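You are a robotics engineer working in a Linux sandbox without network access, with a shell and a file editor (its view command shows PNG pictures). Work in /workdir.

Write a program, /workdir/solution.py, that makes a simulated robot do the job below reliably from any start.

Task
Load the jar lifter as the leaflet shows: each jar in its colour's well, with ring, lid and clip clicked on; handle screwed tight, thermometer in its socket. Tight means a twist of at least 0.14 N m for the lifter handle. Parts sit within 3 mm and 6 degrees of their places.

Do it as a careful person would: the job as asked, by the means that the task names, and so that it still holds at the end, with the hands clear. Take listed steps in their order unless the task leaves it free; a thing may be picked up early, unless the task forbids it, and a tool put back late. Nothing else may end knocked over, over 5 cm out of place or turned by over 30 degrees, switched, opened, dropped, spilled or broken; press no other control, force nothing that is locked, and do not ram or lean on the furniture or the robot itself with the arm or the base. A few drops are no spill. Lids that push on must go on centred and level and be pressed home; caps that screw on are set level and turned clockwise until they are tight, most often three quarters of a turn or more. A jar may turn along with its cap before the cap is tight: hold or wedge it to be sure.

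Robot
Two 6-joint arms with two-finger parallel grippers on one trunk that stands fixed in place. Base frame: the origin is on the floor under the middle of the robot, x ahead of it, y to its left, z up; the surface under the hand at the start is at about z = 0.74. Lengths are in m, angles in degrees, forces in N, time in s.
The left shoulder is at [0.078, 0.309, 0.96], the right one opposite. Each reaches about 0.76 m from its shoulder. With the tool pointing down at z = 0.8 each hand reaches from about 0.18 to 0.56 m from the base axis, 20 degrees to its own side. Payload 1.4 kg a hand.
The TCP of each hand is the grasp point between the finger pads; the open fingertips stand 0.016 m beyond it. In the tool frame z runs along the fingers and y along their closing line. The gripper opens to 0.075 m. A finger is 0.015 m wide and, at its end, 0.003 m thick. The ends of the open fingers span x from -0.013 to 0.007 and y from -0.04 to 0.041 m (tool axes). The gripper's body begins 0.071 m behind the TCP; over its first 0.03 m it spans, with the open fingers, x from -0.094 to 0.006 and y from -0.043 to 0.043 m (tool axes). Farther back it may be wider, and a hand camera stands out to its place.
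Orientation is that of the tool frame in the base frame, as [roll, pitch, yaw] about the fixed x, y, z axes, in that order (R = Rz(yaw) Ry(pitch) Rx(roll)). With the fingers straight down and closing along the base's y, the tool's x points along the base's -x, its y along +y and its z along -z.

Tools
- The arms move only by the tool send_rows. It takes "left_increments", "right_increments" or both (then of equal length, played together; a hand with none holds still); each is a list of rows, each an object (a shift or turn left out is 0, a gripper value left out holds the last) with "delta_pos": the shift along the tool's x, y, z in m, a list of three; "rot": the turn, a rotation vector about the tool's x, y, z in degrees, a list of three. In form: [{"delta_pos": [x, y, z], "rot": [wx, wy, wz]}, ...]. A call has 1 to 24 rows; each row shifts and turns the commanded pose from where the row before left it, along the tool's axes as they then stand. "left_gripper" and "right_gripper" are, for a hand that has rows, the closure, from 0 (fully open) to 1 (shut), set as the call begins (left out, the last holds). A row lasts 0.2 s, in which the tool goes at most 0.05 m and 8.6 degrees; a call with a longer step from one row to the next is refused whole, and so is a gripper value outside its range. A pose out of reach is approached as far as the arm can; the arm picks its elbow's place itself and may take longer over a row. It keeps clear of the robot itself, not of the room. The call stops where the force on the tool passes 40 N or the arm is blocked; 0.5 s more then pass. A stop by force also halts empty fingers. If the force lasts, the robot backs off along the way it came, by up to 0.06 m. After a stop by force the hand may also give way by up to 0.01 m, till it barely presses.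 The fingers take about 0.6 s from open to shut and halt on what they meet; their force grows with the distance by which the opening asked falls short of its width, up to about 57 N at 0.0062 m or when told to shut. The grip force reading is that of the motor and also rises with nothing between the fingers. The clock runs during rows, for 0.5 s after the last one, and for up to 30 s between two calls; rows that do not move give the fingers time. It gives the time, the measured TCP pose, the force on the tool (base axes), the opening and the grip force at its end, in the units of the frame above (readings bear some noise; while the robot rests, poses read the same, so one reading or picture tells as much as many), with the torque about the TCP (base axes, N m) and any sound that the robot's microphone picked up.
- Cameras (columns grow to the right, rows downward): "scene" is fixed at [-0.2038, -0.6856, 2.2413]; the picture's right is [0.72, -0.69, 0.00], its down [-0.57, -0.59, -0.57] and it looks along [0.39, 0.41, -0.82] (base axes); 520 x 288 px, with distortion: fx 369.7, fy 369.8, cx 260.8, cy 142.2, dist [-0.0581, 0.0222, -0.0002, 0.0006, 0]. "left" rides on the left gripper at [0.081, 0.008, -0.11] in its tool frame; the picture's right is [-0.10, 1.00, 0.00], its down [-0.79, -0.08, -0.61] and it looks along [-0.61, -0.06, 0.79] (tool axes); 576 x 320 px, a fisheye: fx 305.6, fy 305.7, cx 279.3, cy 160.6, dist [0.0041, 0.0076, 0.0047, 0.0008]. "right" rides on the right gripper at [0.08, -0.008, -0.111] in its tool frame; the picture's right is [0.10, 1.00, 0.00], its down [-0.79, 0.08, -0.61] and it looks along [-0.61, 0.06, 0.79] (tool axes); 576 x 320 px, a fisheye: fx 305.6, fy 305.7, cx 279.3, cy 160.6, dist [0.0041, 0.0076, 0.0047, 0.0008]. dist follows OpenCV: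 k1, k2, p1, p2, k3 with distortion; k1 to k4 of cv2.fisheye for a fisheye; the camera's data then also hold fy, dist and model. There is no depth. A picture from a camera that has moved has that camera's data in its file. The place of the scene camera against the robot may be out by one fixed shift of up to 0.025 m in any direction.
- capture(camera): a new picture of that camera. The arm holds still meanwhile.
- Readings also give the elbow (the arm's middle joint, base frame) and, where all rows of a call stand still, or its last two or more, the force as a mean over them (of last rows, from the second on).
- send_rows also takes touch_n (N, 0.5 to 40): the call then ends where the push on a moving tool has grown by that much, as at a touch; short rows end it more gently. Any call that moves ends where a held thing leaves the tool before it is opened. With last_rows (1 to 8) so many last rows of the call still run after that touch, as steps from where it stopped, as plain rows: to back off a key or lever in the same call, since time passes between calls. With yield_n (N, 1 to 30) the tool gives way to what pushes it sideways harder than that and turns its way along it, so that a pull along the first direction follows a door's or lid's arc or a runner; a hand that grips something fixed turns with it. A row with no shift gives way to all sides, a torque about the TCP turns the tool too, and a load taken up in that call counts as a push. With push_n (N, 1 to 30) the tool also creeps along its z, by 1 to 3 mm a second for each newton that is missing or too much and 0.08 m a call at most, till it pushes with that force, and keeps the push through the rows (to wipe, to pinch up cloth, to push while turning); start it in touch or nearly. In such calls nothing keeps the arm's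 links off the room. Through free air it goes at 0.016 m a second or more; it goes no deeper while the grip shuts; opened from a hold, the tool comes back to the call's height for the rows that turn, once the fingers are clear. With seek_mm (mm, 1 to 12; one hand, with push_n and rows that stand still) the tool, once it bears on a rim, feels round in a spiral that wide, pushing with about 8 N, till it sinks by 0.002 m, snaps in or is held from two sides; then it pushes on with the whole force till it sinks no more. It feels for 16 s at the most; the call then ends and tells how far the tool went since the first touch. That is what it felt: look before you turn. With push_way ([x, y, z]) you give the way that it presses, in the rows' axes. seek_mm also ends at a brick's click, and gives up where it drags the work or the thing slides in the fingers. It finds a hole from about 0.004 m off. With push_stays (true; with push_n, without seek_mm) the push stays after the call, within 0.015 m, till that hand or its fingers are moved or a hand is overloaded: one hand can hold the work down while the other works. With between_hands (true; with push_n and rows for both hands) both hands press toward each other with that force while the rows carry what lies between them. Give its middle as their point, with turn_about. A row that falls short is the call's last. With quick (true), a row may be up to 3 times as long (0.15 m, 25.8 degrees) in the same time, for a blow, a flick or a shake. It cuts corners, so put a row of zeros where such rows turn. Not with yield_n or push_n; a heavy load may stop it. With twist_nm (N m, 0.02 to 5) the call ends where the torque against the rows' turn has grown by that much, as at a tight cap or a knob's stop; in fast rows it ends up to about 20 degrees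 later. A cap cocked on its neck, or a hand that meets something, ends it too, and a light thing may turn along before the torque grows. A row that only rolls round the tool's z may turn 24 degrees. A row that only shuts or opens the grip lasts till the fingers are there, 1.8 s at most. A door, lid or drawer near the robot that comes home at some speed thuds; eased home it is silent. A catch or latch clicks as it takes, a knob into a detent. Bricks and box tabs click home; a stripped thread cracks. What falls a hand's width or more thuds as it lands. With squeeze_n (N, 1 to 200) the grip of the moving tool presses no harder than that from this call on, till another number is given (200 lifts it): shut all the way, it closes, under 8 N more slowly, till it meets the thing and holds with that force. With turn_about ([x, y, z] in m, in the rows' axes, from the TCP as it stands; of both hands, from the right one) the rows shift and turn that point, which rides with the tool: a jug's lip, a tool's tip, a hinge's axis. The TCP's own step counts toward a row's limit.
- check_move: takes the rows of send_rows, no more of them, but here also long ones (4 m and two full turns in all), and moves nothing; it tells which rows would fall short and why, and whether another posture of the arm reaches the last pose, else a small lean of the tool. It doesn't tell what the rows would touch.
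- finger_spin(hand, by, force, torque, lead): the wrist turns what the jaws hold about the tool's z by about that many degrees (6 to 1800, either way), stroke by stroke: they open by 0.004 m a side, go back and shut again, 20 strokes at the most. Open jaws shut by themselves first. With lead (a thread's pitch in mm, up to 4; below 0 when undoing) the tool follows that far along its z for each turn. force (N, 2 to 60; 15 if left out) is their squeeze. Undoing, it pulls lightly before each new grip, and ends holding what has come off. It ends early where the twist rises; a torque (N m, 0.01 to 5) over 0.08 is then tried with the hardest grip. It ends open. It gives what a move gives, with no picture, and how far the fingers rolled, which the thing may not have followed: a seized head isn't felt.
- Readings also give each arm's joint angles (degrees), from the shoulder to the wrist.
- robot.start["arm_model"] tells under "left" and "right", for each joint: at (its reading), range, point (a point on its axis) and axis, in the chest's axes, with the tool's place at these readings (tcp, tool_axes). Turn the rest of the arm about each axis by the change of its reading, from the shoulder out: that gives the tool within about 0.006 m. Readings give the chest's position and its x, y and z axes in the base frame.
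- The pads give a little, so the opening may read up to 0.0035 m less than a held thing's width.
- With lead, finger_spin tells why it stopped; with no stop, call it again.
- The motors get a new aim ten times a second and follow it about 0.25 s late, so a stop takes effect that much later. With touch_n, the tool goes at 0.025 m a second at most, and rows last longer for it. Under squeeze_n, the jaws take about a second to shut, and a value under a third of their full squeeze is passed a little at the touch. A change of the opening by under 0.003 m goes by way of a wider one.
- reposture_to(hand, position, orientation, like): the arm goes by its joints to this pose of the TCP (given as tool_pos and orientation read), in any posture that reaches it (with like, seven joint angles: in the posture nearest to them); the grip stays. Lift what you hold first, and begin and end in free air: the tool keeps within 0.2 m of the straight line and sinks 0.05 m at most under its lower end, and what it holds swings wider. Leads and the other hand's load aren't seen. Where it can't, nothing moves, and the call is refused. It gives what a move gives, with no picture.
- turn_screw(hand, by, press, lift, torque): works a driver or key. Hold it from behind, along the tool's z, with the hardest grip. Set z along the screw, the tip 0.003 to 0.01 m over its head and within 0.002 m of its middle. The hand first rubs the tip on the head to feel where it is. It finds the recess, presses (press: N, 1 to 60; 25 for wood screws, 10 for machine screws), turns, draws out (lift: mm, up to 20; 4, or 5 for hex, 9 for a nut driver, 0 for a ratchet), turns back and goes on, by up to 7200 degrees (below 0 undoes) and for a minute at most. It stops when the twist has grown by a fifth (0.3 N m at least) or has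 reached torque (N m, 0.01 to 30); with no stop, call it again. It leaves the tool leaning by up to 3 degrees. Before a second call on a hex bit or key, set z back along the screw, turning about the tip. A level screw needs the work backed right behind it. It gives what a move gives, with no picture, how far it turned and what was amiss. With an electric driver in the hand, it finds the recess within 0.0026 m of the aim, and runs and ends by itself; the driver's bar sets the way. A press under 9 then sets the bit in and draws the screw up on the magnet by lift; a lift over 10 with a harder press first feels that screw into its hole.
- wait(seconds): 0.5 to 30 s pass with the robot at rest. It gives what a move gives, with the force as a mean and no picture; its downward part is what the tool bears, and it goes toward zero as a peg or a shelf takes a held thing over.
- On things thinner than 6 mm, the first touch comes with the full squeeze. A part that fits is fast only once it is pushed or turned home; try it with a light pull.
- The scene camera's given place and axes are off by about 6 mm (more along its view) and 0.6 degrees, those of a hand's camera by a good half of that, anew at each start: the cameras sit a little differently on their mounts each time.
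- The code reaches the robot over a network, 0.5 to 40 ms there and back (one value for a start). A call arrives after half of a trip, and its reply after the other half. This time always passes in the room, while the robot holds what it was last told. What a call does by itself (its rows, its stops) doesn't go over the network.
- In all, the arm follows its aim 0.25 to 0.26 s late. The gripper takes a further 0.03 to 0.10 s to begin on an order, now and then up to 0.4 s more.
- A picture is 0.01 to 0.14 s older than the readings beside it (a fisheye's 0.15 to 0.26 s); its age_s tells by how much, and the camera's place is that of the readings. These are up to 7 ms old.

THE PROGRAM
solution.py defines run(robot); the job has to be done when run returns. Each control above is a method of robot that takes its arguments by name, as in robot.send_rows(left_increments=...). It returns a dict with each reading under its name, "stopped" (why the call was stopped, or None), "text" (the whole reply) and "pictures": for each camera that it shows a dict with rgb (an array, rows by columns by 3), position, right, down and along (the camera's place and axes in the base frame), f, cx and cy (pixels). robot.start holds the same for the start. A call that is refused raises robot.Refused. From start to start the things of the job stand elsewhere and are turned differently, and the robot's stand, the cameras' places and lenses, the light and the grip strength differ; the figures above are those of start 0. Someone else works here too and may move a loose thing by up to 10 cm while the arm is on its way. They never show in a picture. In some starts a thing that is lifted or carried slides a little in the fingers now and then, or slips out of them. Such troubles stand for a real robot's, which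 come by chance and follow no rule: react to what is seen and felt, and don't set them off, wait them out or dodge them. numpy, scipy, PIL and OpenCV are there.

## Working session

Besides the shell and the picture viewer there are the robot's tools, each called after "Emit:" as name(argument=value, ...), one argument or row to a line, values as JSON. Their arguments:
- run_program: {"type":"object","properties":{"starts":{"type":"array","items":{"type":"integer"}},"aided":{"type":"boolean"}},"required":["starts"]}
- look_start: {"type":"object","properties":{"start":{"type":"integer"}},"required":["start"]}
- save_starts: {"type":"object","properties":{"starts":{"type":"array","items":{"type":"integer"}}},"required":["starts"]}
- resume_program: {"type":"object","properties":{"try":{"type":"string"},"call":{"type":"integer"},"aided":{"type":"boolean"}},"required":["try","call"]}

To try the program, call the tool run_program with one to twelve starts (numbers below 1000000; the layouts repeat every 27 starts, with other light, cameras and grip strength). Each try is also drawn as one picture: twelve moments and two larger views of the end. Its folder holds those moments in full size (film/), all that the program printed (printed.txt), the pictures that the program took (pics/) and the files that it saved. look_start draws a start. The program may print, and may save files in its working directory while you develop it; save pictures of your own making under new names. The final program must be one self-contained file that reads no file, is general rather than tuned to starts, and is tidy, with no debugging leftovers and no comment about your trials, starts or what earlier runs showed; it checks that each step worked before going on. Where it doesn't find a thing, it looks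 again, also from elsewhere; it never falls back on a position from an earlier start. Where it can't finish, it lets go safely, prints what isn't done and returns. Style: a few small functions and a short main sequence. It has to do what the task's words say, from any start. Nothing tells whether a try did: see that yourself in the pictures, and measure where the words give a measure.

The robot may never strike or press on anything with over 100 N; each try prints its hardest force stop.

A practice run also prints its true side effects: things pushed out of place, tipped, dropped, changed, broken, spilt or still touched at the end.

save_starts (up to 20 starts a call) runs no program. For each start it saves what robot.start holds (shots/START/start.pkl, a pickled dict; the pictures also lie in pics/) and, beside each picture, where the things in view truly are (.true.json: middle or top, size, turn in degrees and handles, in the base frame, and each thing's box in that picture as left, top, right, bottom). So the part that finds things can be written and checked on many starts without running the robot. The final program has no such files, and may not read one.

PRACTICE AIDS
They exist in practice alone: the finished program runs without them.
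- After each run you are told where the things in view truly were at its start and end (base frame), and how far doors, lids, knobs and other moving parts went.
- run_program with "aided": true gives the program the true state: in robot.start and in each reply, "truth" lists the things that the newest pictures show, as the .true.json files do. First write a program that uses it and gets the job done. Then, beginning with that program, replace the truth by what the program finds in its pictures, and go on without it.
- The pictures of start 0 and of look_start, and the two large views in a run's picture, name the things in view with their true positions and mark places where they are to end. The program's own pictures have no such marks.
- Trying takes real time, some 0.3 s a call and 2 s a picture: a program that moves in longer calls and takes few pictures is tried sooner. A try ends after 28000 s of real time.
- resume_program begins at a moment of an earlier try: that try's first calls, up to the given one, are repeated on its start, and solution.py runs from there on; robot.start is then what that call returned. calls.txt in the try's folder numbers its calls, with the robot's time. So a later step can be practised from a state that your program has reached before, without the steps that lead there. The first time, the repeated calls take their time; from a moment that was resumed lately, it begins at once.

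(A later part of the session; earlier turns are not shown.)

```bash
cd /workdir && cat src/f_arms.py
```

```text
# ----------------------------------------------------------------------------------------- arms

BAND = np.array([0.3, 0.75, 0.3, 0.4, 0.3, 0.3])  # friction lets each joint trail its aim by so much
SCATTER = np.array([0.07, 0.15, 0.3, 0.25, 0.15, 0.1])  # and stops it so unevenly
SUBSETS = np.array(list(itertools.product((0, 1), repeat=6))[1:])


class Setback(Exception):
    """A step did not work; it may be tried again."""


def links(chain):
    """Points along the forearm and the wrist's motor."""
    forearm = np.linspace(spot(chain[2] @ shift(60, 0, 60)), spot(chain[3]), 6)
    return np.stack([*forearm, *(spot(chain[4] @ shift(x)) for x in (0, 40, 78))], -2)


def detours(ends):
    """Joint paths between two stances: straight, then ever higher, then at random."""
    rng = np.random.default_rng(0)
    for n in range(-1, 100):
        over = ends.copy()
        if n >= 0:
            over[:, 2] = ends[:, 2].max() + 45 * (n % 5)
            over += (n > 4) * rng.uniform([-25, -200, -50, -30, -20, -15], [25, 30, 0, 30, 20, 15], (1 + n % 2, 6))
            over[:, 2] = over[:, 2].clip(None, 440)
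            over[:, 1] = over[:, 1].clip(120, np.sqrt(514**2 - over[:, 2] ** 2))
        legs = [np.linspace(a, b, 1 + int(np.ceil(size((b - a) / [2.5, 20, 20, 6, 4, 4]))))[1:]
                for a, b in itertools.pairwise([ends[0], *over, ends[1]])]
        yield limited(joints_at(np.vstack([ends[0], *legs])))


class Arm(Hand):
    def __init__(self, robot, world, side):
        super().__init__(world, side)
        self.robot, self.held, self.droop, self.heard = robot, None, np.zeros(6), ""
        self.read(robot.start)
        self.body, self.fingers = (Thing(world, kind, gripper(75)).put(self, self.pose(), 0.01) for kind in ("hand", "fingers"))
        self.home = shift(200, 500 * self.sign, 260) @ turn("z", 55 * self.sign) @ DOWN
        world.arms.append(self)
        world.things.append(self.body)

    @property
    def other(self):
        return next(arm for arm in self.world.arms if arm is not self)

    def grasp(self):
        """The pose of the held part in the tool's frame."""
        return inverse(self.pose()) @ self.held.pose()

    def send(self, path=(), opening=None, **options):
        """Play a path of joint aims as rows, and come to rest. A nearly straight elbow must move slowly, or it swings."""
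        aims = [self.aim]
        for aim in path:
            step = step_between(*frames(self.side, np.array([aims[-1], aim]))[6])
            elbow = abs(aim[2] - aims[-1][2]) / max(0.5, ((aim[2] + aims[-1][2] + 152) / 56) ** 3)
            aims += list(np.linspace(aims[-1], aim, 2 + int(max(size(step[:3]) / 40, size(step[3:]) / 7, elbow)))[1:])
        tools = frames(self.side, np.array(aims + aims[-1:] * 2))[6]
        rows = [{"delta_pos": (step[:3] / 1000).tolist(), "rot": step[3:].tolist()}
                for step in step_between(np.eye(4), inverse(tools[:-1]) @ tools[1:])]
        if opening is not None:
            options[self.side + "_gripper"] = float(np.clip(1 - opening / 75, 0, 1))
        self.aim = aims[-1]
        for first in range(0, len(rows), 24):
            self.read(self.robot.send_rows(**{self.side + "_increments": rows[first:first + 24]}, **options))
            self.body.solids = gripper(round(self.opening))
            self.heard += self.reply.get("heard", "")
            if self.held and self.opening < 1.5:
                raise Setback(f"the {self.held.kind} slipped out")
            if self.halted:
                return False
        return True

    def grip(self, opening, squeeze=200):
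        self.send([self.aim] * 5, opening, squeeze_n=squeeze)

    def follow(self, path, free=True, **options):
        """Lead the joints along a path, ahead of their friction; in free air, learn how they droop."""
        path = limited(path)
        ways = np.sign(np.diff([self.joints, *path], axis=0).round(3))
        if not self.send(path + self.droop + BAND * ways, **options) and free:
            raise Setback(f"the {self.side} arm was stopped: {self.halted}")
        if free:
            self.droop = (self.droop + 0.6 * (path[-1] - self.joints)).clip(-3, 3)

    def glide(self, goal, pace=8, **options):
        """Move the tool in a straight line, by so many mm a row."""
        step = step_between(self.pose(), goal)
        shares = np.linspace(0, 1, 2 + int(size(step * [1, 1, 1, 2, 2, 2]) / pace))
        path = self.joints_to(nudged(self.pose(), shares[:, None] * step))
        self.follow(path[1:] - path[0] + self.joints, **options)

    def settle(self, goal, allowed, point=np.eye(4), tries=5):
        """Twitch as few joints as will do, until a point on the tool is as near its goal as allowed.

        Sideways errors are those that would be left if the shoulder alone brought the point to the goal's height.
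        Tells how many twitches it took.
        """
        for n in range(tries):
            here = self.frames_at(self.joints + np.eye(7, 6, -1))[6] @ point
            slopes, weights = step_between(here[0], here[1:]), np.eye(6) / allowed
            weights[2, :2] = -slopes[1, :2] / slopes[1, 2] / allowed[:2]
            error, slopes = step_between(self.pose() @ point, goal @ point) @ weights, slopes @ weights
            if size(error) < 1:
                return n
            steps = error @ np.linalg.pinv(SUBSETS[:, :, None] * slopes)
            cost = size(error - steps @ slopes) ** 2 + SUBSETS @ (SCATTER * size(slopes)) ** 2 + size(steps / 5) ** 2
            self.follow([self.joints + steps[cost.argmin()]])
        return tries

    def dipped(self, joints, depth):
        """Joint angles that have the tool so much lower by the shoulder alone, which keeps it from straying."""
        reach = size((spot(frames(self.side, joints)[6]) - SHOULDER[self.side])[:2]) - 20
        return joints + np.multiply.outer(angle(depth, reach), np.arange(6) == 1)

    def push(self, force, point):
        """The joint aims that make the arm bear on a point with a force, without moving."""
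        turning = torques(self.frames_at(self.joints), point, force) / STIFFNESS
        return self.joints + self.droop + turning + BAND * np.tanh(2 * turning / BAND)

    def room(self, joints, opening, skip=()):
        """The clearance to spare at these joint angles, for the arm and for what it holds."""
        chain, points = self.frames_at(joints), probes(round(opening))
        margins = 1 + 0.04 * (16 - points[:, 2])
        if self.held and self.held not in skip:
            load = moved(inverse(self.pose()) @ self.held.pose(), thinned(self.held.skin, 8))
            points, margins = np.vstack([points, load]), np.append(margins, np.ones(len(load)))
        points, margins = np.concatenate([moved(chain[6], points), links(chain)], -2), np.append(margins, [42] * 9)
        room = (self.world.gaps(points, (self.body, self.held, *skip)) - margins).min(-1)
        if self.other.body in skip:
            return room
        apart = size(points[..., None, :] - links(self.other.frames_at(self.other.joints))).min(-1)
        return np.minimum(room, (apart - margins - 45).min(-1))

    def strain(self, tools, opening, skip=(), berth=0):
        """How awkward each tool pose is: infinite where it is out of reach or collides."""
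        joints = self.joints_to(tools)
        cost, able = np.full(tools.shape[:-2], np.inf), slack(joints) > 0
        room = self.room(joints[able], opening, skip) - berth
        cost[able] = np.where(room > 0, np.exp(-room.clip(0) / 3) + np.exp(-slack(joints[able]) / 5), np.inf)
        return cost

    def route(self, goal, opening):
        """The joint path to a pose that leaves the most room, or None."""
        best, most = None, -4.0
        for path in detours(stance_for(self.side, frames(self.side, np.array([self.joints, self.joints_to(goal)]))[6])):
            room, steps = self.room(path, opening), 1.5 * np.arange(len(path))
            spare = (room - np.minimum(room[0] + steps, room[-1] + steps[::-1]).clip(None, 18)).min()
            if spare > most:
                best, most = path, spare
            if spare > -0.5:
                break
        return best

    def travel(self, goal, opening=None):
        path = self.route(goal, max(self.opening, opening or 0))
        if path is None:
            raise Setback(f"the {self.side} arm finds no free way")
        self.follow(path[-max(1, len(path) - 1):], opening=opening)

    def picture(self):
        """A new picture; its camera's place tells how far the arm has crept since the last reading."""
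        data = self.robot.capture(camera=self.side)["pictures"][self.side]
        self.locate(pose_from(data["position"], np.transpose([data["right"], data["down"], data["along"]])) @ inverse(self.lens))
        return Picture(data, self)

    def fit_fingers(self, picture):
        """Learn from the fingers' outline how the camera sits on its mount."""
        self.fingers.solids = [Wire(np.vstack([f[0, 2], f[:3, 3]])) for f in (finger(s, self.opening) for s in (-1, 1))]
        sight(picture, self.fingers)

    def look(self, *things):
        """Take a picture, and tell for each thing whether it was where it should be."""
        picture = self.picture()
        return [sight(picture, thing) for thing in things]
```

```bash
cd /workdir && cat src/g_find.py src/h_plan.py src/i_look.py
```

```text
# -------------------------------------------------------------------------------- finding things

CELL = 4
TABLE_SPAN = np.array([(140, -720), (920, 720)])


class Finder:
    """Finds things on a part of the table, from the paints that some pictures show at each height."""

    def __init__(self, world, pictures, span=TABLE_SPAN):
        self.world, self.pictures, self.rays = world, pictures, {}
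        self.x, self.y = np.meshgrid(*(np.arange(*ends, CELL) for ends in np.transpose(span)), indexing="ij")

    def unexplained(self, picture, sought):
        share = picture.free.astype(np.float32)
        for thing in self.world.things:
            for solid in thing.solids if thing.kind in STOCK and not thing.rides_on(sought) else ():
                share *= 1 - picture.cover(thing.pose(), [solid]) * picture.paint(solid.paint)
        return share

    def layer(self, paint, level):
        """How well each cell at a height shows a paint, mostly as the nearest cameras see it."""
        if level not in self.rays:
            cells = np.dstack([self.x, self.y, np.full(self.x.shape, level * CELL)])
            self.rays[level] = [(np.int16(p.pixels(cells) + 0.5), np.float32(500 / size(cells - spot(p.camera))) ** 4)
                                for p in self.pictures]
        weights = [near * lookup(share, pixels) for share, (pixels, near) in zip(self.shares, self.rays[level])]
        fits = [lookup(p.paint(paint), pixels) for p, (pixels, _) in zip(self.pictures, self.rays[level])]
        layer = np.sum(np.multiply(weights, fits), 0) / (np.sum(weights, 0) + 0.1)
        if paint == "steel":  # wide grey areas are paper
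            layer *= 1 - cv2.dilate(np.uint8(blurred(self.layer("grey", level), 6) > 0.62), np.ones((9, 9)))
        return layer

    def guesses(self, thing):
        """Poses where a thing's paints show on it and not beside it, the likeliest first."""
        yaws = turn("z", np.arange(0, TURNS.get(thing.kind, 1), 5 if thing.extent > 70 else 12))
        rests = shift(z=[20, 0]) if thing.kind == "ring" else yaws @ LYING.get(thing.kind, np.eye(4))
        self.shares, layer = [self.unexplained(p, thing) for p in self.pictures], functools.cache(self.layer)
        rng, scores = np.random.default_rng(0), np.zeros((len(rests), *self.x.shape), np.float32)
        painted = [solid for solid in thing.solids if solid.paint in PAINTS]
        for solid in painted:
            top = solid.skin[solid.gap(solid.skin + rests[0, 2, :3]) > 0.3]
            around = rng.choice(top, 400) + rng.normal(0, [12, 12, 0], (400, 3)) @ rests[0, :3, :3]
            points = np.vstack([top[np.arange(24) * len(top) // 24], around[thing.gap(around) > 8][:24]])
            for score, cells in zip(scores, (moved(rests, points) / CELL).round().astype(int)):
                fits = [np.roll(layer(solid.paint, k), (-i, -j), (0, 1)) for i, j, k in cells]
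                score += np.log(np.clip(sum(fits[:24]) / 24 - sum(fits[24:]) / 28, 0.02, 1)) / len(painted)
        while scores.max() > np.log(0.06):
            n, i, j = np.unravel_index(scores.argmax(), scores.shape)
            yield shift(self.x[i, j], self.y[i, j]) @ rests[n]
            alike = size(step_between(rests[n], rests) / [1, 1, 10, 1, 1, 30]) < 1
            scores[alike[:, None, None] & (np.hypot(self.x - self.x[i, j], self.y - self.y[i, j]) < 25)] = -9

    def check(self, thing):
        """Match a thing in the pictures that show it best, and tell how well it fits."""
        skin, fits, weights = moved(thing.pose(), thing.skin), [0], [0.03]
        views = [(lookup(p.free, p.pixels(skin)).mean() ** 2 * 400 / size(skin - spot(p.camera)).mean(), p) for p in self.pictures]
        for worth, picture in sorted(views, key=lambda view: -view[0])[:3]:
            self.world.fade(picture.hand.play, PLAY, 0)
            match = Match(picture, thing)
            fits, weights = fits + [match.merit], weights + [worth * match.seen**2]
            if match.merit > 0.42:
                match.accept()
            elif match.seen > 0.8:
                break
        skin = moved(thing.pose(), thing.skin)
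        gaps = self.world.gaps(skin, [t for t in self.world.things if t.rides_on(thing)], -5)
        return np.average(fits, weights=weights) * (np.mean(gaps < 2) < 0.5 and skin[:, 0].mean() > TABLE_SPAN[0, 0])

    def find(self, thing, doubt=5):
        """Put a thing where it fits best, its known place first; False, with nothing changed, if it fits nowhere."""
        world, best, most = self.world, None, 0.52
        before = world.state, world.cov, dict(vars(thing))
        for n, pose in zip(range(20), itertools.chain([thing.pose()] * (thing in world.things), self.guesses(thing))):
            merit = self.check(thing.lay(pose, doubt + thing.extent / 25))
            if merit > most:
                best, most = (world.state, world.cov, dict(vars(thing))), merit
            world.state, world.cov, thing.__dict__ = *before[:2], dict(before[2])
            if most > 0.58 + 0.15 / (1 + n):
                break
        self.note = most
        if best:
            world.state, world.cov, thing.__dict__ = best
            world.things += [thing] * (thing not in world.things)
        return bool(best)

# ------------------------------------------------------------------------------------- planning

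# Where a part can be gripped: a frame whose y is the closing line, the width there, the depth beyond the TCP,
# the lowest height for the fingertips, and the costs of carrying and of fitting the part by that hold.
NEVER = np.inf
HOLDS = {
    **{jar: [(shift(z=58), 56, 4, 0, 0, 0)] for jar in JARS},
    "ring": [(shift(z=2.5), 56, 13, -1, 0, 0), (shift(z=2.5), 56, 13, 1.3, 1, 1)],
    "lid": [(shift(z=8), 53, 11, 2.5, 0, 0)],
    "clip": [(shift(z=33), 15, 12, 27.5, 0, 0), (shift(z=33) @ turn("z", 90), 20, 12, 27.5, 0, 0.3)],
    "handle": [(shift(z=132), 32, 6, 0, 0.5, 0), (shift(z=139), 32, 10, 0, 1.5, NEVER),
               *((shift(z=z), 14, 11, 0, abs(z - 90) / 50, NEVER) for z in (95, 75, 55, 35)),
               *((shift(z=134) @ turn("x", a) @ shift(z=12), 24, 12, 0, 1.5, NEVER) for a in (-90, 90))],
    "thermometer": [(shift(z=120), 38, 6, 0, 0, 0),
                    *((shift(z=z), 6, 11, 0, (120 - z) / 50, NEVER) for z in (90, 72, 55)),
                    *((shift(z=119.6) @ turn("x", a) @ shift(z=12), 13, 10, 0, 1, NEVER) for a in (-90, 90))],
}


class Hold:
    """Tool poses, in a part's frame, that grip one place on it: by spin about the part's axis, and by lean."""

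    def __init__(self, kind, frame, width, depth, floor, carrying, fitting):
        leans = np.arange(-140, 141, 7.0) if kind in LYING else np.arange(-10, 61, 5.0)
        tools = frame @ turn("y", -leans) @ DOWN @ shift(2, 0, -depth)
        tools = shift(z=(floor - moved(tools, probes(0)[:8])[..., 2].min(1)).clip(0)) @ tools
        self.width, self.opening = width, width + (10 if width < 15 else 13)
        points = moved(tools, np.vstack([probes(width + 2), probes(self.opening)]))
        fits = np.min([solid.gap(points).min(1) for solid in SHAPES[kind]], 0) > 0.7
        self.spins, leans = turn("z", np.arange(0, 360, 180 if kind == "clip" else 6)), leans[fits]
        self.tools = self.spins[:, None] @ tools[fits]
        self.carrying = carrying + (leans / (400 if kind in LYING else 40)) ** 2
        self.fitting = fitting + (leans / 50) ** 2 + (leans < -10)


@functools.cache
def holds(kind):
    return [Hold(kind, *row) for row in HOLDS[kind]]


Grasp = collections.namedtuple("Grasp", "cost arm hold tool")


def cheapest(options):
    return min(options, key=lambda option: option[0])


def raised(tool, distance):
    """The tool moved upward, but not along its closing line."""
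    way = tool[..., 2, :3] * [1, 0, 1]
    return tool @ shift(*np.moveaxis(way, -1, 0) * distance / (size(way) + 1e-9))


def backed(tool):
    """A pose from which the camera has the gripped place in full view."""
    return raised(tool, 30) @ shift(z=-45)


def efforts(arm, tools, opening, prior, skip, berth=0):
    """What it costs to come to each tool pose and to leave it, on top of a prior cost."""
    cost = np.where(tools[..., 2, 2] < 0.1, prior + (tools[..., 2, 1] / 0.4) ** 2, np.inf)
    for stage in (tools, shift(z=35) @ tools, backed(tools)):
        able = np.isfinite(cost)
        cost[able] += arm.strain(stage[able], opening, (arm.other.body, *skip), berth) / 2
    return cost


def leans_at(part, pose):
    """For each arm and hold, what each lean costs for fitting a part at this pose."""
    return {(arm, hold): efforts(arm, pose @ hold.tools, hold.opening, hold.fitting, [part]).min(0)
            for arm in part.world.arms for hold in holds(part.kind)}


def best_grasp(part, pose, leans=None, skip=()):
    """The cheapest grasp of a part at this pose: for carrying it, or given what each lean costs at its seat."""
    leans = leans or {(arm, hold): hold.carrying for arm in part.world.arms for hold in holds(part.kind)}
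    costs = {(arm, hold): efforts(arm, pose @ hold.tools, hold.opening, prior, [part, *skip])
             for (arm, hold), prior in leans.items()}
    return cheapest(Grasp(cost.min(), arm, hold, hold.tools.reshape(-1, 4, 4)[cost.argmin()])
                    for (arm, hold), cost in costs.items())


def swept(costs, steps):
    """For each spin, the highest cost on a clockwise turn of so many steps from it."""
    return np.max([np.roll(costs, n, 0) for n in range(steps + 1)], 0)


def spun(arm, pose, steps=0):
    """What it costs to let go of the held part at a pose, and the pose with the spin that makes it easiest."""
    poses = pose @ holds(arm.held.kind)[0].spins
    cost = swept(efforts(arm, poses @ inverse(arm.grasp()), arm.opening + 11, 0, [arm.held], -2), steps)
    return cost.min(), poses[cost.argmin()]


def free_places(part):
    """Poses for a part on free stretches of the table."""
    x, y, yaw = part.world.random.uniform([280, -450, 0], [620, 450, 360], (1000, 3)).T
    poses = shift(x, y) @ turn("z", yaw) @ LYING.get(part.kind, np.eye(4))
    room = part.world.gaps(moved(poses, thinned(part.skin, 15)), (part,), floor=-99).min(1)
    return poses[room > 35]


# The height of each part's seat on its base, how far above it the two begin to overlap, and the push (N) that seats it.
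FITS = {"handle": (25.2, 10, 0), **{jar: (12, 16, 3) for jar in JARS}, "ring": (72, 11, 4), "lid": (76, 7, 12),
        "clip": (68, 23, 20), "thermometer": (12, 30, 5)}


class Seat:
    """The place of a part on the lifter or on a jar."""

    def __init__(self, kind, base, at=(0, 0)):
        height, self.entry, self.push = FITS[kind]
        self.kind, self.base, self.place = kind, base, shift(*at, height)
        self.part, self.done, self.detours = None, False, 0

    def pose(self):
        return self.base.pose() @ self.place

    def tool(self, arm, height):
        """The tool pose that has the held part so high over the seat."""
        return self.pose() @ shift(z=height) @ inverse(arm.grasp())

    def height(self, part):
        return (inverse(self.pose()) @ part.pose())[2, 3]

    def holds(self, part):
        off = inverse(self.pose()) @ part.pose()
        return size(off[:3, 3]) < 2.8 and angle(size(off[:2, 2]), off[2, 2]) < 5.5


def seats_in_order(world):
    """The leaflet's steps; of the three wells, the farthest comes first."""
    lifter, wells = world.lifter, {jar: WELLS[JARS[jar.kind][0]] for jar in world.stock if jar.kind in JARS}
    jars = sorted(wells, key=lambda jar: -(lifter.pose() @ shift(*wells[jar]))[0, 3])
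    return [Seat("handle", lifter), *(Seat(jar.kind, lifter, wells[jar]) for jar in jars),
            *(Seat(kind, jar) for kind in ("ring", "lid", "clip") for jar in jars), Seat("thermometer", lifter, SOCKET)]

# --------------------------------------------------------------------------------- looking round

# Where the left hand goes to see its half of the table: x, y, z, yaw, tilt.
LOOKOUTS = np.array([(400, 70, 220, -15, 8), (250, 140, 250, -20, -3), (220, 380, 250, 15, -3),
                     (400, 440, 240, 20, 3), (470, 250, 220, -5, 10)])


def overview(world, stray):
    """Pictures of the whole table, from the lookouts or from places some way off them."""
    for arm in world.arms:
        for x, y, z, yaw, tilt in LOOKOUTS + stray * world.random.uniform([0, -50, 0, -20, 0], [50, 50, 20, 20, 12], (5, 5)):
            tool = shift(x, y * arm.sign, z) @ turn("z", yaw * arm.sign) @ turn("y", -tilt) @ DOWN
            if np.isfinite(arm.strain(tool[None], 75, berth=10)):
                arm.travel(tool, 0)
                yield arm.picture()
        arm.travel(arm.home)


def survey(world):
    """Find everything that stands on the table; look again from elsewhere while something is missing."""
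    sought = [thing for thing in world.stock if thing.base is world]
    for stray in (0.3, 1, 1):
        finder = Finder(world, list(overview(world, stray)))
        for thing in list(sought):
            if finder.find(thing):
                sought.remove(thing)
            elif thing in world.things and thing is not world.lifter:
                world.things.remove(thing)
        if not sought:
            return


def circle_lifter(arm, views):
    """View the lifter from these distances, yaws and tilts."""
    lifter = arm.world.lifter
    for n, (distance, yaw, tilt) in enumerate(views):
        away = spot(lifter.pose()) - SHOULDER[arm.side]
        tilts = tilt + np.clip((size(away[:2]) - 470) / 4, 0, 30) + np.arange(0, 30, 5)
        tools = shift(*spot(lifter.pose()) + [0, 0, 30]) @ turn("z", angle(away[1], away[0]) + yaw) @ turn("y", -tilts) @ DOWN @ shift(z=-distance)
        arm.travel(tools[np.isfinite(arm.strain(tools, 75)).argmax()], 75 * (n % 2))
        picture = arm.picture()
        arm.fit_fingers(picture)
        if not sight(picture, lifter):
            raise Setback("the lifter is not where it was")


def calibrate(world):
    """Find the lifter and learn both arms' errors on it; the last view shows that it has stayed put."""
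    for arm in world.arms:
        arm.travel(arm.home)
    found = (p for p in overview(world, 0.3) if Finder(world, [p]).find(world.lifter, 25))
    picture = next(found, None)
    if not picture:
        raise Setback("the lifter is nowhere to be seen")
    first = next(arm for arm in world.arms if arm.side == picture.hand.side)
    views = [(170, 0, 10), (130, 40, 8), (130, -40, 8), (130, 0, 30), (190, -15, -8), (100, 0, 3)]
    for arm, count in ((first, 6), (first.other, 6), (first, 1)):
        circle_lifter(arm, views[:count])
        arm.travel(arm.home)


def watch(arm, *things):
    """Look at these things, and see that they and their neighbours are where they should be."""
    picture, world = arm.picture(), arm.world
    for slide in (1, 5) if arm.held else ():
        world.fade(arm.held.slots, slide * np.array([1, 0.1, 1, 0.3, 2, 0.3]))
        if sight(picture, arm.held):
            break
    near = [t for t in world.loose() if t not in things and size(spot(t.pose()) - spot(arm.pose())) < 200]
    for thing in (*things, *near):
        if sight(picture, thing) is False and thing.base is world:
            before = thing.pose()
            found = Finder(world, [picture], spot(before)[:2] + [[-260], [260]]).find(thing)
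            if not found and thing in things or size(moved(thing.pose() - before, thing.skin)).max() > 12:
                raise Setback(f"the {thing.kind} is not where it was")


def viewpoints(arm, points, things):
    """Free tool poses whose cameras see the first of some points, and the share of them all that each sees."""
    arm.grip(0)
    picture, away = arm.picture(), points[0] - SHOULDER[arm.side]
    yaw, tilt, aside, ahead, far = arm.world.random.uniform([-80, -10, -38, 15, 170], [80, 50, 38, 35, 380], (1500, 5)).T
    in_view = spot(arm.lens) + spot(turn("y", -ahead) @ turn("x", aside) @ shift(z=far))
    tools = shift(*points[0]) @ turn("z", angle(away[1], away[0]) + yaw) @ turn("y", -tilt) @ DOWN @ shift(*-in_view.T)
    tools = tools[arm.strain(tools, 0, berth=15) < 1][:300]
    seen = lookup(picture.free, picture.project(moved(inverse(tools @ arm.lens), points)))
    screens = [t for t in arm.world.things if t not in (arm.body, *things) and size(spot(t.pose()) - points[0]) < 300]
    seen &= np.reshape([arm.world.unhidden(points, eye, screens) for eye in spot(tools @ arm.lens)], seen.shape) > 0
    if not seen[:, 0].any():
        raise Setback(f"the {arm.side} hand finds no place to look from")
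    return tools[seen[:, 0]], seen[seen[:, 0]].mean(1)


def observe(arm, foot, things):
    """Look at a rod that stands over its seat from two places that are far apart."""
    tools, shares = viewpoints(arm, foot + np.vstack([between([0, 0, 0], [0, 0, 100], 10), 50 * circle(1, 1) - [0, 0, 8]]), things)
    rays = spot(tools @ arm.lens) - foot
    squares = size(rays)[:, None, None] ** 2
    worth = (np.eye(3) * squares - rays[:, None] * rays[..., None]) * (300 * shares[:, None, None] / squares) ** 2
    doubt = np.trace(inverse(worth[:, None] + worth + np.eye(3) / 100)[..., :2, :2], 0, 2, 3)
    ranking = doubt.min(1).argsort()
    for _ in range(2):
        chosen = next((n for n in ranking if arm.route(tools[n], 0) is not None), 0)
        arm.travel(tools[chosen])
        arm.look(*things)
        ranking = doubt[chosen].argsort()
```

```bash
cd /workdir && cat src/j_skills.py src/k_fit.py src/l_job.py; cat mk; cat exp/dev.py; cat exp/none.py
```

```text
# ------------------------------------------------------------------------------------- handling


def pick(part, grasp, chances=0):
    """Take a part up; chances is how often the arm may try to fit it by this grasp."""
    arm, width = grasp.arm, grasp.hold.width
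    arm.other.travel(arm.other.home)
    arm.travel(backed(part.pose() @ grasp.tool), grasp.hold.opening)
    watch(arm, part)
    arm.glide(raised(part.pose() @ grasp.tool, 20 if part.extent < 55 or width < 30 else 33))
    watch(arm, part)
    arm.glide(part.pose() @ grasp.tool, 4)
    for n in range(3):
        twitched = arm.settle(part.pose() @ grasp.tool, [1.3, 1.3, 0.8, 2, 2, 3], tries=4)
        if n and not twitched:
            break
        arm.look(part)
    arm.grip(0, 20 if part.kind == "ring" else 200)
    if abs(arm.opening + 1 - width) > 3.5:
        arm.grip(max(arm.opening, width))
        raise Setback(f"the fingers missed the {part.kind}")
    centring = arm.pose() @ shift(y=-(inverse(arm.pose()) @ part.pose() @ grasp.tool)[1, 3]) @ inverse(arm.pose())
    arm.held, arm.chances = part.put(arm, centring @ part.pose(), [1.5, 0.4, 1.5, 1.5, 3, 1.5], arm.pose()), chances
    arm.glide(shift(z=45) @ arm.pose(), 5)
    watch(arm)


def let_go(arm):
    arm.send([arm.joints + arm.droop])
    arm.grip(min(75, arm.opening + 11))


def release(arm, pose, spread):
    """Let go of the held part, which should then rest at this pose, and draw back; True if it is seen there."""
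    part, arm.held = arm.held.put(arm.world, pose, spread), None
    let_go(arm)
    arm.glide(raised(arm.pose(), 30), 5)
    seen = arm.look(arm.world.lifter, part)[1]
    arm.glide(arm.pose() @ shift(z=-45))
    return arm.look(arm.world.lifter, part)[1] or seen


def put_down(arm, leans=None):
    """Set the held part on the table, where it is easy to take up again at these leans."""
    part = arm.held
    places = (place for place in map(functools.partial(spun, arm), free_places(part)) if place[0] < 4)
    options = [(cost / 3 + min(9, best_grasp(part, pose, leans).cost if leans else 0), pose)
               for cost, pose in itertools.islice(places, 40)]
    if not options:
        raise Setback(f"there is no place to put the {part.kind}")
    pose = cheapest(options)[1]
    arm.other.travel(arm.other.home)
    arm.travel(shift(z=35) @ pose @ inverse(arm.grasp()))
    watch(arm)
    arm.glide(shift(z=-1) @ pose @ inverse(arm.grasp()), 3, free=False)
    release(arm, shift(*spot(part.pose() - pose)[:2]) @ pose, [3, 3, 0.1, 0.1, 0.1, 0.1])
    watch(arm, part.lay(part.pose(), 5))


def rake(part):
    raise Setback(f"the {part.kind} is out of reach")


def uncover(part):
    """Make room for a grasp: take up the part that is most in its way, or else draw the part nearer."""
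    others = [thing for thing in part.world.loose(HOLDS) if thing is not part]
    grasp = best_grasp(part, part.pose(), skip=others)
    if grasp.cost == NEVER:
        return rake(part)
    hand = moved(part.pose() @ grasp.tool, probes(grasp.hold.opening))
    for other in sorted(others, key=lambda thing: thing.gap(moved(inverse(thing.pose()), hand)).min())[:3]:
        grasp = best_grasp(other, other.pose())
        if grasp.cost < NEVER:
            return pick(other, grasp)
    raise Setback(f"the {part.kind} is hemmed in")


def take_up(world, seat):
    """Take up a part for a seat: by a grasp that can fit it if there is a good one, or else to set it down better."""
    parts = world.loose([seat.kind])
    parts = [part for part in parts if size(spot(part.pose() - seat.pose())) < 40] or parts
    if not parts:
        raise Setback(f"no {seat.kind} is to be seen")
    leans = leans_at(parts[0], seat.pose())
    least = min(costs.min() for costs in leans.values())
    if least == NEVER:
        raise Setback(f"the seat of the {seat.kind} is out of reach")
    for prior, limit, chances in ((leans, least + 1.5 + seat.detours, 2), (None, NEVER, 0)):
        grasp, part = min(((best_grasp(part, part.pose(), prior), part) for part in parts), key=lambda pair: pair[0].cost)
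        if grasp.cost < limit:
            seat.detours += not chances
            return pick(part, grasp, chances)
    uncover(parts[0])


# -------------------------------------------------------------------------------------- fitting

TIGHT = 0.2  # N m as read; this leaves room for the joints' friction


def aim(arm, seat, offset, look):
    """Bring the held part to where a dip of the shoulder takes it onto its seat."""
    for _ in range(3):
        look()
        hover = arm.frames_at(arm.dipped(arm.joints_to(shift(*offset) @ seat.tool(arm, seat.entry)), -4))[6]
        if not arm.settle(hover, [0.7, 0.7, 2.5, 1.8, 1.8, 3 if seat.kind == "clip" else 15], arm.grasp(), 4):
            return


def catch_thread(arm, seat, look):
    """Turn the handle on its stud; True if it then withstands a light pull."""
    start = seat.place
    for turned in (20, 40, 60):
        seat.place = start @ turn("z", -turned)
        arm.glide(seat.tool(arm, 2), 4, free=False)
    arm.glide(seat.tool(arm, seat.entry + 4), 1.5, free=False)
    seat.place = start
    look()
    return seat.height(arm.held) < seat.entry - 1.5


def press_home(arm, seat, look):
    """Lower the held part and press on it; True if it is down, and if a clip has clicked."""
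    arm.heard = ""
    arm.glide(seat.tool(arm, -3), 1.5, free=False)
    for force in np.linspace(0, seat.push, 2 + seat.push // 6)[1:]:
        if "snap" not in arm.heard:
            arm.send(np.linspace(arm.aim, arm.push([0, 0, -force], spot(arm.held.pose())), 4)[1:])
    return "snap" in arm.heard or seat.kind != "clip" and seat.height(arm.held) < 3


def insert(arm, seat):
    """Feel for the seat in ever wider dips, and leave the held part in it. The other hand watches a rod's foot."""
    part, arm.chances = arm.held, arm.chances - 1
    things = [*dict.fromkeys([arm.world.lifter, seat.base]), part]
    eyes = [arm, arm.other][:1 + (part.kind in LYING)]

    def look():
        for eye in eyes:
            eye.look(*things)

    cost, pose = spun(arm, seat.pose(), 10 * (part.kind == "handle"))
    if cost == NEVER:
        raise Setback(f"the {part.kind} can't be fitted as it is held")
    seat.place = inverse(seat.base.pose()) @ pose
    arm.other.travel(arm.other.home)
    arm.travel(seat.tool(arm, seat.entry + 25))
    watch(arm, *things[:-1])
    arm.glide(seat.tool(arm, seat.entry + 7), 4)
    if part.kind in LYING:
        observe(arm.other, spot(seat.pose() @ shift(z=seat.entry)), things)
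    for n in range(12 if part.kind in LYING else 6):
        aim(arm, seat, spot(turn("z", 137.5 * n) @ shift(0.55 * np.sqrt(n))), look)
        arm.follow(arm.dipped(arm.joints, np.linspace(2, seat.height(part) - seat.entry + 7, 6)), free=False)
        if part.kind in LYING:
            arm.other.look(*things)
        finish = catch_thread if part.kind == "handle" else press_home
        if seat.height(part) < seat.entry - 2.5 and finish(arm, seat, look):
            break
        arm.glide(shift(z=seat.entry + 6 - seat.height(part)) @ arm.pose(), 2)
    else:
        raise Setback(f"the {part.kind} won't go into its seat")
    seat.part = part if part.kind in ("handle", "clip") else None
    seen = release(arm, seat.pose() @ shift(z=4 * (part.kind == "handle")), [1.5, 1.5, 2.5, 4, 4, 0.01])
    if not (seat.part or seen and seat.holds(part)):
        raise Setback(f"the {part.kind} doesn't sit right")
    seat.part = part


def stroke(arm, handle, tool, span):
    """Turn the handle clockwise, with a grip that slips before the lifter turns; True if it is tight."""
    arm.glide(handle.pose() @ tool, 10)
    watch(arm, handle.base, handle)
    arm.settle(handle.pose() @ tool, [1, 1, 2, 2, 2, 5], tries=3)
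    arm.grip(0, 12)
    twists = [0]
    for turned in range(18, span + 1, 18):
        if min(twists[-2:]) < TIGHT:
            arm.glide(handle.pose() @ turn("z", -turned) @ tool, free=False)
            twists.append(arm.reply[arm.side + "_torque"][2])
    let_go(arm)
    return min(twists[-2:]) >= TIGHT


def tighten(world, seat):
    """Screw the handle down, in the longest strokes that an arm makes with ease."""
    handle, hold, options = seat.part, holds("handle")[0], []
    for arm in world.arms:
        costs = efforts(arm, handle.pose() @ hold.tools, hold.opening, hold.fitting, [handle])
        for steps in (21, 18, 12, 9):
            cost = swept(costs, steps)
            options.append((cost.min() + 20 / steps, arm, hold.tools.reshape(-1, 4, 4)[cost.argmin()], 6 * steps))
    cost, arm, tool, span = cheapest(options)
    if cost == NEVER:
        raise Setback("the handle is out of reach")
    arm.other.travel(arm.other.home)
    arm.travel(raised(handle.pose() @ tool, 35), hold.opening)
    watch(arm, world.lifter, handle)
    if not any(stroke(arm, handle, tool, span) and seat.holds(handle) for _ in range(2700 // span)):
        raise Setback("the handle doesn't get tight")
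    arm.glide(raised(arm.pose(), 35), 5)


# -------------------------------------------------------------------------------------- the job


def advance(world, seat):
    """Take the next step toward filling a seat."""
    arm = next((arm for arm in world.arms if arm.held), None)
    if seat.part:
        rise = np.clip(seat.height(seat.part), 0, 5) * (seat.kind == "handle")
        seat.part.put(seat.base, seat.pose() @ shift(z=rise), [0.6, 0.6, 0.1 + rise, 0.1, 0.1, 0.01])
        if seat.kind == "handle":
            tighten(world, seat)
        seat.done = True
    elif arm and arm.chances:
        insert(arm, seat)
    elif arm:
        put_down(arm, leans_at(arm.held, seat.pose()) if arm.held.kind == seat.kind else None)
    else:
        take_up(world, seat)


def withdraw(arm):
    """Take a hand clear of the work; it keeps a part that it still holds."""
    if arm.held:
        part, arm.held = arm.held, None
        arm.send([arm.joints + arm.droop] * 8)
        if arm.opening > 1.5:
            arm.held = part
        else:
            part.lay(shift(*spot(part.pose())[:2]) @ LYING.get(part.kind, np.eye(4)), 5)
    else:
        let_go(arm)
    arm.glide(shift(z=35) @ arm.pose(), 4, free=False)
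    arm.travel(arm.home)


def recover(world):
    for arm in sorted(world.arms, key=lambda arm: bool(arm.held)):
        withdraw(arm)
    if not any(arm.held for arm in world.arms):
        survey(world)


def fill(world, seat):
    """Work on a seat until it is done, starting afresh after each setback; False if it can't be done."""
    setbacks, shaken = 0, False
    for _ in range(40):
        try:
            if shaken:
                recover(world)
            shaken = False
            advance(world, seat)
        except Setback as setback:
            print("Setback:", setback)
            setbacks, shaken = setbacks + 1, True
        if seat.done or setbacks > 8:
            break
    return seat.done


def get_bearings(world):
    """Calibrate the arms and find the things, beginning anew if the lifter is moved meanwhile."""
    prior = world.state, world.cov, list(world.things)
    for _ in range(5):
        try:
            calibrate(world)
            survey(world)
            return True
        except Setback as setback:
            print("Setback:", setback)
            world.state, world.cov, world.things[:] = prior
    return False


def clear_away(world):
    """Set down what is still held, and take both hands away."""
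    for arm in world.arms * 2:
        try:
            if arm.held:
                put_down(arm)
            withdraw(arm)
        except Setback as setback:
            print("Setback:", setback)


def run(robot):
    world = World()
    for side in SHOULDER:
        Arm(robot, world, side)
    going = get_bearings(world)
    seats = seats_in_order(world)
    for seat in seats:
        going = going and fill(world, seat)
    clear_away(world)
    undone = [f"{seat.kind} on the {seat.base.kind}" for seat in seats if not seat.done]
    print("Not done: " + ", ".join(undone) if undone else "The lifter is loaded.")
#!/bin/sh
cd /workdir; cat src/[a-y]_*.py exp/dev.py exp/common.py "$@" > solution.py

# ---- dev tail
import pickle, sys, traceback, copyreg, time, gzip
np.set_printoptions(precision=1,suppress=True,linewidth=200,floatmode='fixed',legacy='1.25')
FRUITS={k:v[0] for k,v in JARS.items()}
KIND={'jar lifter':'lifter','bottled plum jar':'plum jar','bottled apricot jar':'apricot jar','bottled gooseberry jar':'gooseberry jar','rubber ring':'ring','bottling lid':'lid','spring clip':'clip','lifter handle':'handle','bottling thermometer':'thermometer','ring board':'board','drilled block':'block'}
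def true_pose(t):
    c=np.array(t['centre'])*1000-[0,0,TABLE];k=KIND[t['name']]
    return shift(*c)@turn('z',t['yaw'])@turn('x',t['tilt'] if k in('handle','thermometer') and t['tilt']>60 else 0)@shift(z=-t['size'][2]*500)
def objects(w): return [w]+w.arms+[a.body for a in w.arms]+[a.fingers for a in w.arms]+w.things[:1]+w.stock
def freeze(w):
    O=objects(w);ids={id(o):i for i,o in enumerate(O)}
    A=[{k:(ids.get(id(v)) if k=='held' else v) for k,v in vars(a).items() if k not in('robot','world','body','fingers','reply')} for a in w.arms]
    T=[{k:(ids.get(id(v),0) if k=='base' else v) for k,v in vars(t).items() if k not in('world','solids','skin')} for t in O[3:]]
    return dict(state=w.state,cov=w.cov,arms=A,all=T,known=[ids[id(t)] for t in w.things],rng=w.random.bit_generator.state)
def unfreeze(d,robot):
    w=World();A=[Arm(robot,w,s) for s in SHOULDER];O=objects(w)
    for a,v in zip(A,d['arms']): vars(a).update(v);a.held=O[v['held']] if v['held'] else None;a.body.solids=gripper(round(a.opening))
    for t,v in zip(O[3:],d['all']): vars(t).update(v);t.base=O[v['base']]
    w.state,w.cov,w.things=d['state'],d['cov'],[O[i] for i in d['known']];w.random.bit_generator.state=d['rng'];return w
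def nm(a):
    if isinstance(a,Thing): return a.kind+('%d'%(a.world.stock.index(a)%3) if a.kind in('ring','lid','clip') else '')
    if isinstance(a,Hand): return a.side[0].upper()
    if isinstance(a,Picture): return 'pic'+nm(a.hand)
    if isinstance(a,Grasp): return '<%s w%d lean%.0f c%.1f>'%(nm(a.arm),a.hold.width,angle(-a.tool[2,0],-a.tool[2,2]),a.cost)
    if isinstance(a,Seat): return '['+a.kind+'/'+a.base.kind[:4]+']'
    if isinstance(a,np.ndarray): return str(spot(a).round().astype(int)) if a.shape==(4,4) else str(a) if a.size<9 else '..'
    if isinstance(a,(list,tuple)): return '('+' '.join(map(nm,a))+')' if len(a)<6 else '..'
    return '%.2f'%a if isinstance(a,float) else str(a) if isinstance(a,(int,str,bool,np.bool_,type(None))) else ''
def traced(f):
    def g(*a,**k):
        say('>',f.__name__,*map(nm,a))
        try: r=f(*a,**k)
        except Setback as e:
            if not hasattr(e,'told'): e.told=1;say('SETBACK',f.__name__,e)
            raise
        if r is not None: say('<',f.__name__,nm(r))
        return r
    return g
def instrument():
    G=globals()
    for n in 'calibrate survey pick put_down observe insert catch_thread press_home tighten rake uncover recover release fill clear_away review'.split():
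        if n in G: G[n]=traced(G[n])
    winit=World.__init__
    def winit2(s): winit(s);SPY.w=s
    World.__init__=winit2
    def after(name,f):
        g=G[name]
        def h(*a,**k):
            n=len(SPY.log);r=g(*a,**k);f(r,SPY.log[n:],*a);return r
        G[name]=h
    off=lambda seat,p:step_between(seat.pose(),p.pose())
    F=lambda a,r:np.array(r.get(a.side+'_mean force',r[a.side+'_force']))
    after('aim',lambda r,L,a,seat,o,*_:say('AIM',o[:2],off(seat,a.held),'calls',len(L)))
    for n in('press_home','catch_thread'): after(n,lambda r,L,a,seat,*_:say('HOME',r,off(seat,a.held),'Fz',np.array([F(a,l[2])[2] for l in L]),a.heard))
    after('insert',lambda r,L,a,seat:say('SEATED',nm(seat),off(seat,seat.part)))
    after('stroke',lambda r,L,a,h,*_:say('STROKE',r,[round(100*l[2][a.side+'_torque'][2]) for l in L if l[2][a.side+'_opening']<.034],F(a,L[-3][2]),spot(inverse(h.base.pose())@h.pose()),terr(h),terr(h.base).split('at')[-1]))
    find,sight0,init=Finder.find,sight,Match.__init__;last=[0]
    def init2(s,*a): init(s,*a);last[0]=s
    def find2(s,t,*a): r=find(s,t,*a);say('find',nm(t),r,'%.2f'%last[0].merit if last[0] else '',terr(t,SPY.all[-200:]) if r else '');return r
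    def sight2(p,t):
        b=t.pose();r=sight0(p,t);m=last[0]
        if m.seen>.1: say(' see',nm(p.hand),nm(t),r,'m%.2f c%.2f s%.2f z%.1f'%(m.merit,m.colour,m.seen,size(m.z)),step_between(b,t.pose())[:5],terr(t))
        return r
    pinit=Picture.__init__
    def pinit2(s,data,hand):
        pickle.dump(dict(freeze(hand.world),cam=hand.side,pic=data,truth=SPY.truth),gzip.open('snap%04d.pkl'%SPY.n,'wb',1));pinit(s,data,hand)
    Picture.__init__=pinit2
    Finder.find,G['sight'],Match.__init__=find2,sight2,init2
class Spy:
    def __init__(s,robot):
        global SPY;SPY=s;s.r=robot;s.start=robot.start;s.Refused=robot.Refused;s.n=0;s.truth=robot.start.get('truth',[]);s.all=list(s.truth);s.w=None;s.t=0;s.log=[]
    def __getattr__(s,name):
        def call(**kw):
            r=getattr(s.r,name)(**kw);s.n+=1;s.t=r.get('time',s.t)
            if name=='capture':
                s.truth=r.get('truth') or [];s.all+=s.truth
            else:
                s.log.append((s.n,kw,{k:v for k,v in r.items() if k not in('pictures','truth')}))
                odd=[l for l in r['text'].split('\n') if 'out of reach' in l or not l.startswith(('left','right','chest','time','stops so','stopped'))]
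                if odd or r['stopped']: say('  !!',(r['stopped'] or '')[:90],odd)
            return r
        return call
def say(*a): print('[%d]'%SPY.n,' '.join(' '.join('%.2f'%x if isinstance(x,float) else str(x) for x in a).split(' ')).replace('True','T').replace('False','F').replace('   ',' ').replace('  ',' ').replace('  ',' ').replace('[ ','['),file=open('log.txt','a'))
def terr(th,truth=None):
    T=[t for t in (truth or SPY.truth) if KIND.get(t['name'])==th.kind]
    if not T: return nm(th.pose())
    c=spot(th.pose()@shift(z=T[0]['size'][2]*500));t=min(T,key=lambda t:size(np.array(t['centre'])*1000-[0,0,TABLE]-c));p=np.array(t['centre'])*1000-[0,0,TABLE]
    return 'err%s at%s t%s/%.1f y%.0f'%(c-p,p.round().astype(int),t['tilt'],np.degrees(np.arccos(min(1,th.pose()[2,2]))),t['yaw'])
def from_truth(w,spread=2.):
    TT=[]
    for t in SPY.all[::-1]:
        if t['name'] in KIND and not any(o['name']==t['name'] and np.allclose(o['centre'],t['centre'],atol=0.02) for o in TT): TT.append(t)
    for t in TT:
        k=KIND[t['name']];rod=k in('handle','thermometer');P=true_pose(t)
        if any(o.kind==k and size(spot(o.pose())-spot(P))<20 for o in w.things): continue
        w.things.append(Thing(w,k).put(w,P,[.3,.3,.05,.02,.02,.4] if k=='lifter' else [spread,spread,1,1,1,1] if rod else [spread,spread,.1,.05,.05,1.5 if k in('clip','block','board') else .01],P@shift(z=100*rod)))
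main=run
def run(robot):
    instrument()
    try: main(Spy(robot))
    except Exception as e: say(traceback.format_exc()[-700:]);print(repr(e))
    pickle.dump(SPY.log,open('log.pkl','wb'));say('cpu',time.process_time())
```

```bash
cd /workdir; ls tools exp runs; cat tools/mk2.sh tools/sm.py tools/lg.sh
```

```text
exp:
base.py
common.py
dev.py
e1.py
e2.py
e3.py
e4.py
e5.py
e6.py
e7.py
e8.py
none.py
p1.py
p2.py
p3.py
p4.py
p5.py

runs:
002_start1
004_start0
005_start0
006_start14
006_start2
006_start22
006_start5
007_start14
008_start14
008_start3
009_start1
009_start11
009_start15
009_start24
009_start6
009_start8
010_start2
010_start20
010_start7
010_start9
011_start2
011_start20
011_start7
012_start7
013_start19
013_start2
013_start7
014_start19
014_start2
014_start7
015_start0
015_start13
015_start9
016_start27
016_start31
016_start39
016_start40
016_start41
016_start42
016_start43
016_start44
016_start45
016_start48
016_start49
016_start53
017_start11
017_start21
017_start23
017_start25
018_start1
018_start13
018_start21
018_start24
018_start3
018_start5
019_start10
019_start20
019_start25
019_start6
019_start8
020_start25
021_start25
022_start18
023_start1
023_start11
023_start23
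023_start7

tools:
aims.py
core.py
crops.py
d3.py
dims.py
dims2.py
f1.py
f2.py
f3.py
f4.py
feas.py
fing.py
fing2.py
fing3.py
fing4.py
g1.py
g2.py
h1.py
kin.py
kin2.py
lay.py
lg.sh
lif.py
mk2.sh
mock.py
mock2.py
mont.py
par.sh
pics.py
pl.py
plot2.py
plotlay.py
raw.py
see.py
slide.py
sm.py
sub.py
t1.py
t10.py
t11.py
t12.py
t13.py
t14.py
t2.py
t3.py
t4.py
t5.py
t6.py
t7.py
t8.py
t9.py
tr.py
u1.py
u2.py
u3.py
u4.py
u5.py
vis.py
wl.py
#!/bin/bash
# mock on layouts, print condensed logs
cd /workdir; printf '%s\n' "$@" | xargs -P2 -I{} sh -c "timeout ${T:-280} python3 tools/mock2.py {} > /tmp/mockout{} 2>&1"
for n in "$@"; do echo "== $(tail -1 /tmp/mockout$n)"; grep -E "${G:-direct|pick|SETBACK|Error|cpu|observe}" /tmp/mock$n/log.txt | cut -c1-${C:-110} | head -${H:-14}; done
# sm.py RUN... : one line per seat: calls, picks, aims, setbacks
import sys,re,glob
for run in [r for a in sys.argv[1:] for r in sorted(glob.glob('/workdir/runs/%s*'%a) if '_' not in a else ['/workdir/runs/'+a],key=lambda s:int(s.split('start')[1]))]:
    out=[];cur=None
    for l in open(run+'/log.txt'):
        m=re.match(r'\[(\d+)\] (.*)',l)
        if not m: continue
        n,t=int(m[1]),m[2]
        if t.startswith('> fill'): cur=dict(k=t.split('[')[1][:3],n=n,a=0,p=0,s=0,x='');out.append(cur)
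        if not cur: continue
        cur['e']=n;cur['a']+=t.startswith('AIM');cur['p']+=t.startswith('> pick');cur['s']+=t.startswith('STROKE')
        if t.startswith('SETBACK'): cur['x']+='!%d'%n if cur['x'].count('!')<3 else '!'
    print(run.split('/')[-1],' '.join('%s:%d%s%s%s%s'%(c['k'],c['e']-c['n'],'p%d'%c['p'] if c['p']!=1 else '','a%d'%c['a'] if c['a']!=1 else '','s%d'%c['s'] if c['s'] else '',c['x']) for c in out),'=',n)
#!/bin/bash
# lg.sh RUN from to [exclude-regex]
awk -F'[][]' -v a=${2:-0} -v b=${3:-99999} '{if($2~/^[0-9]+$/)n=$2+0; if(n>=a&&n<=b)print}' /workdir/runs/$1/log.txt | grep -Ev "${4:-^\[[0-9]*\] *(see|find)}" | cut -c1-${C:-140}
```

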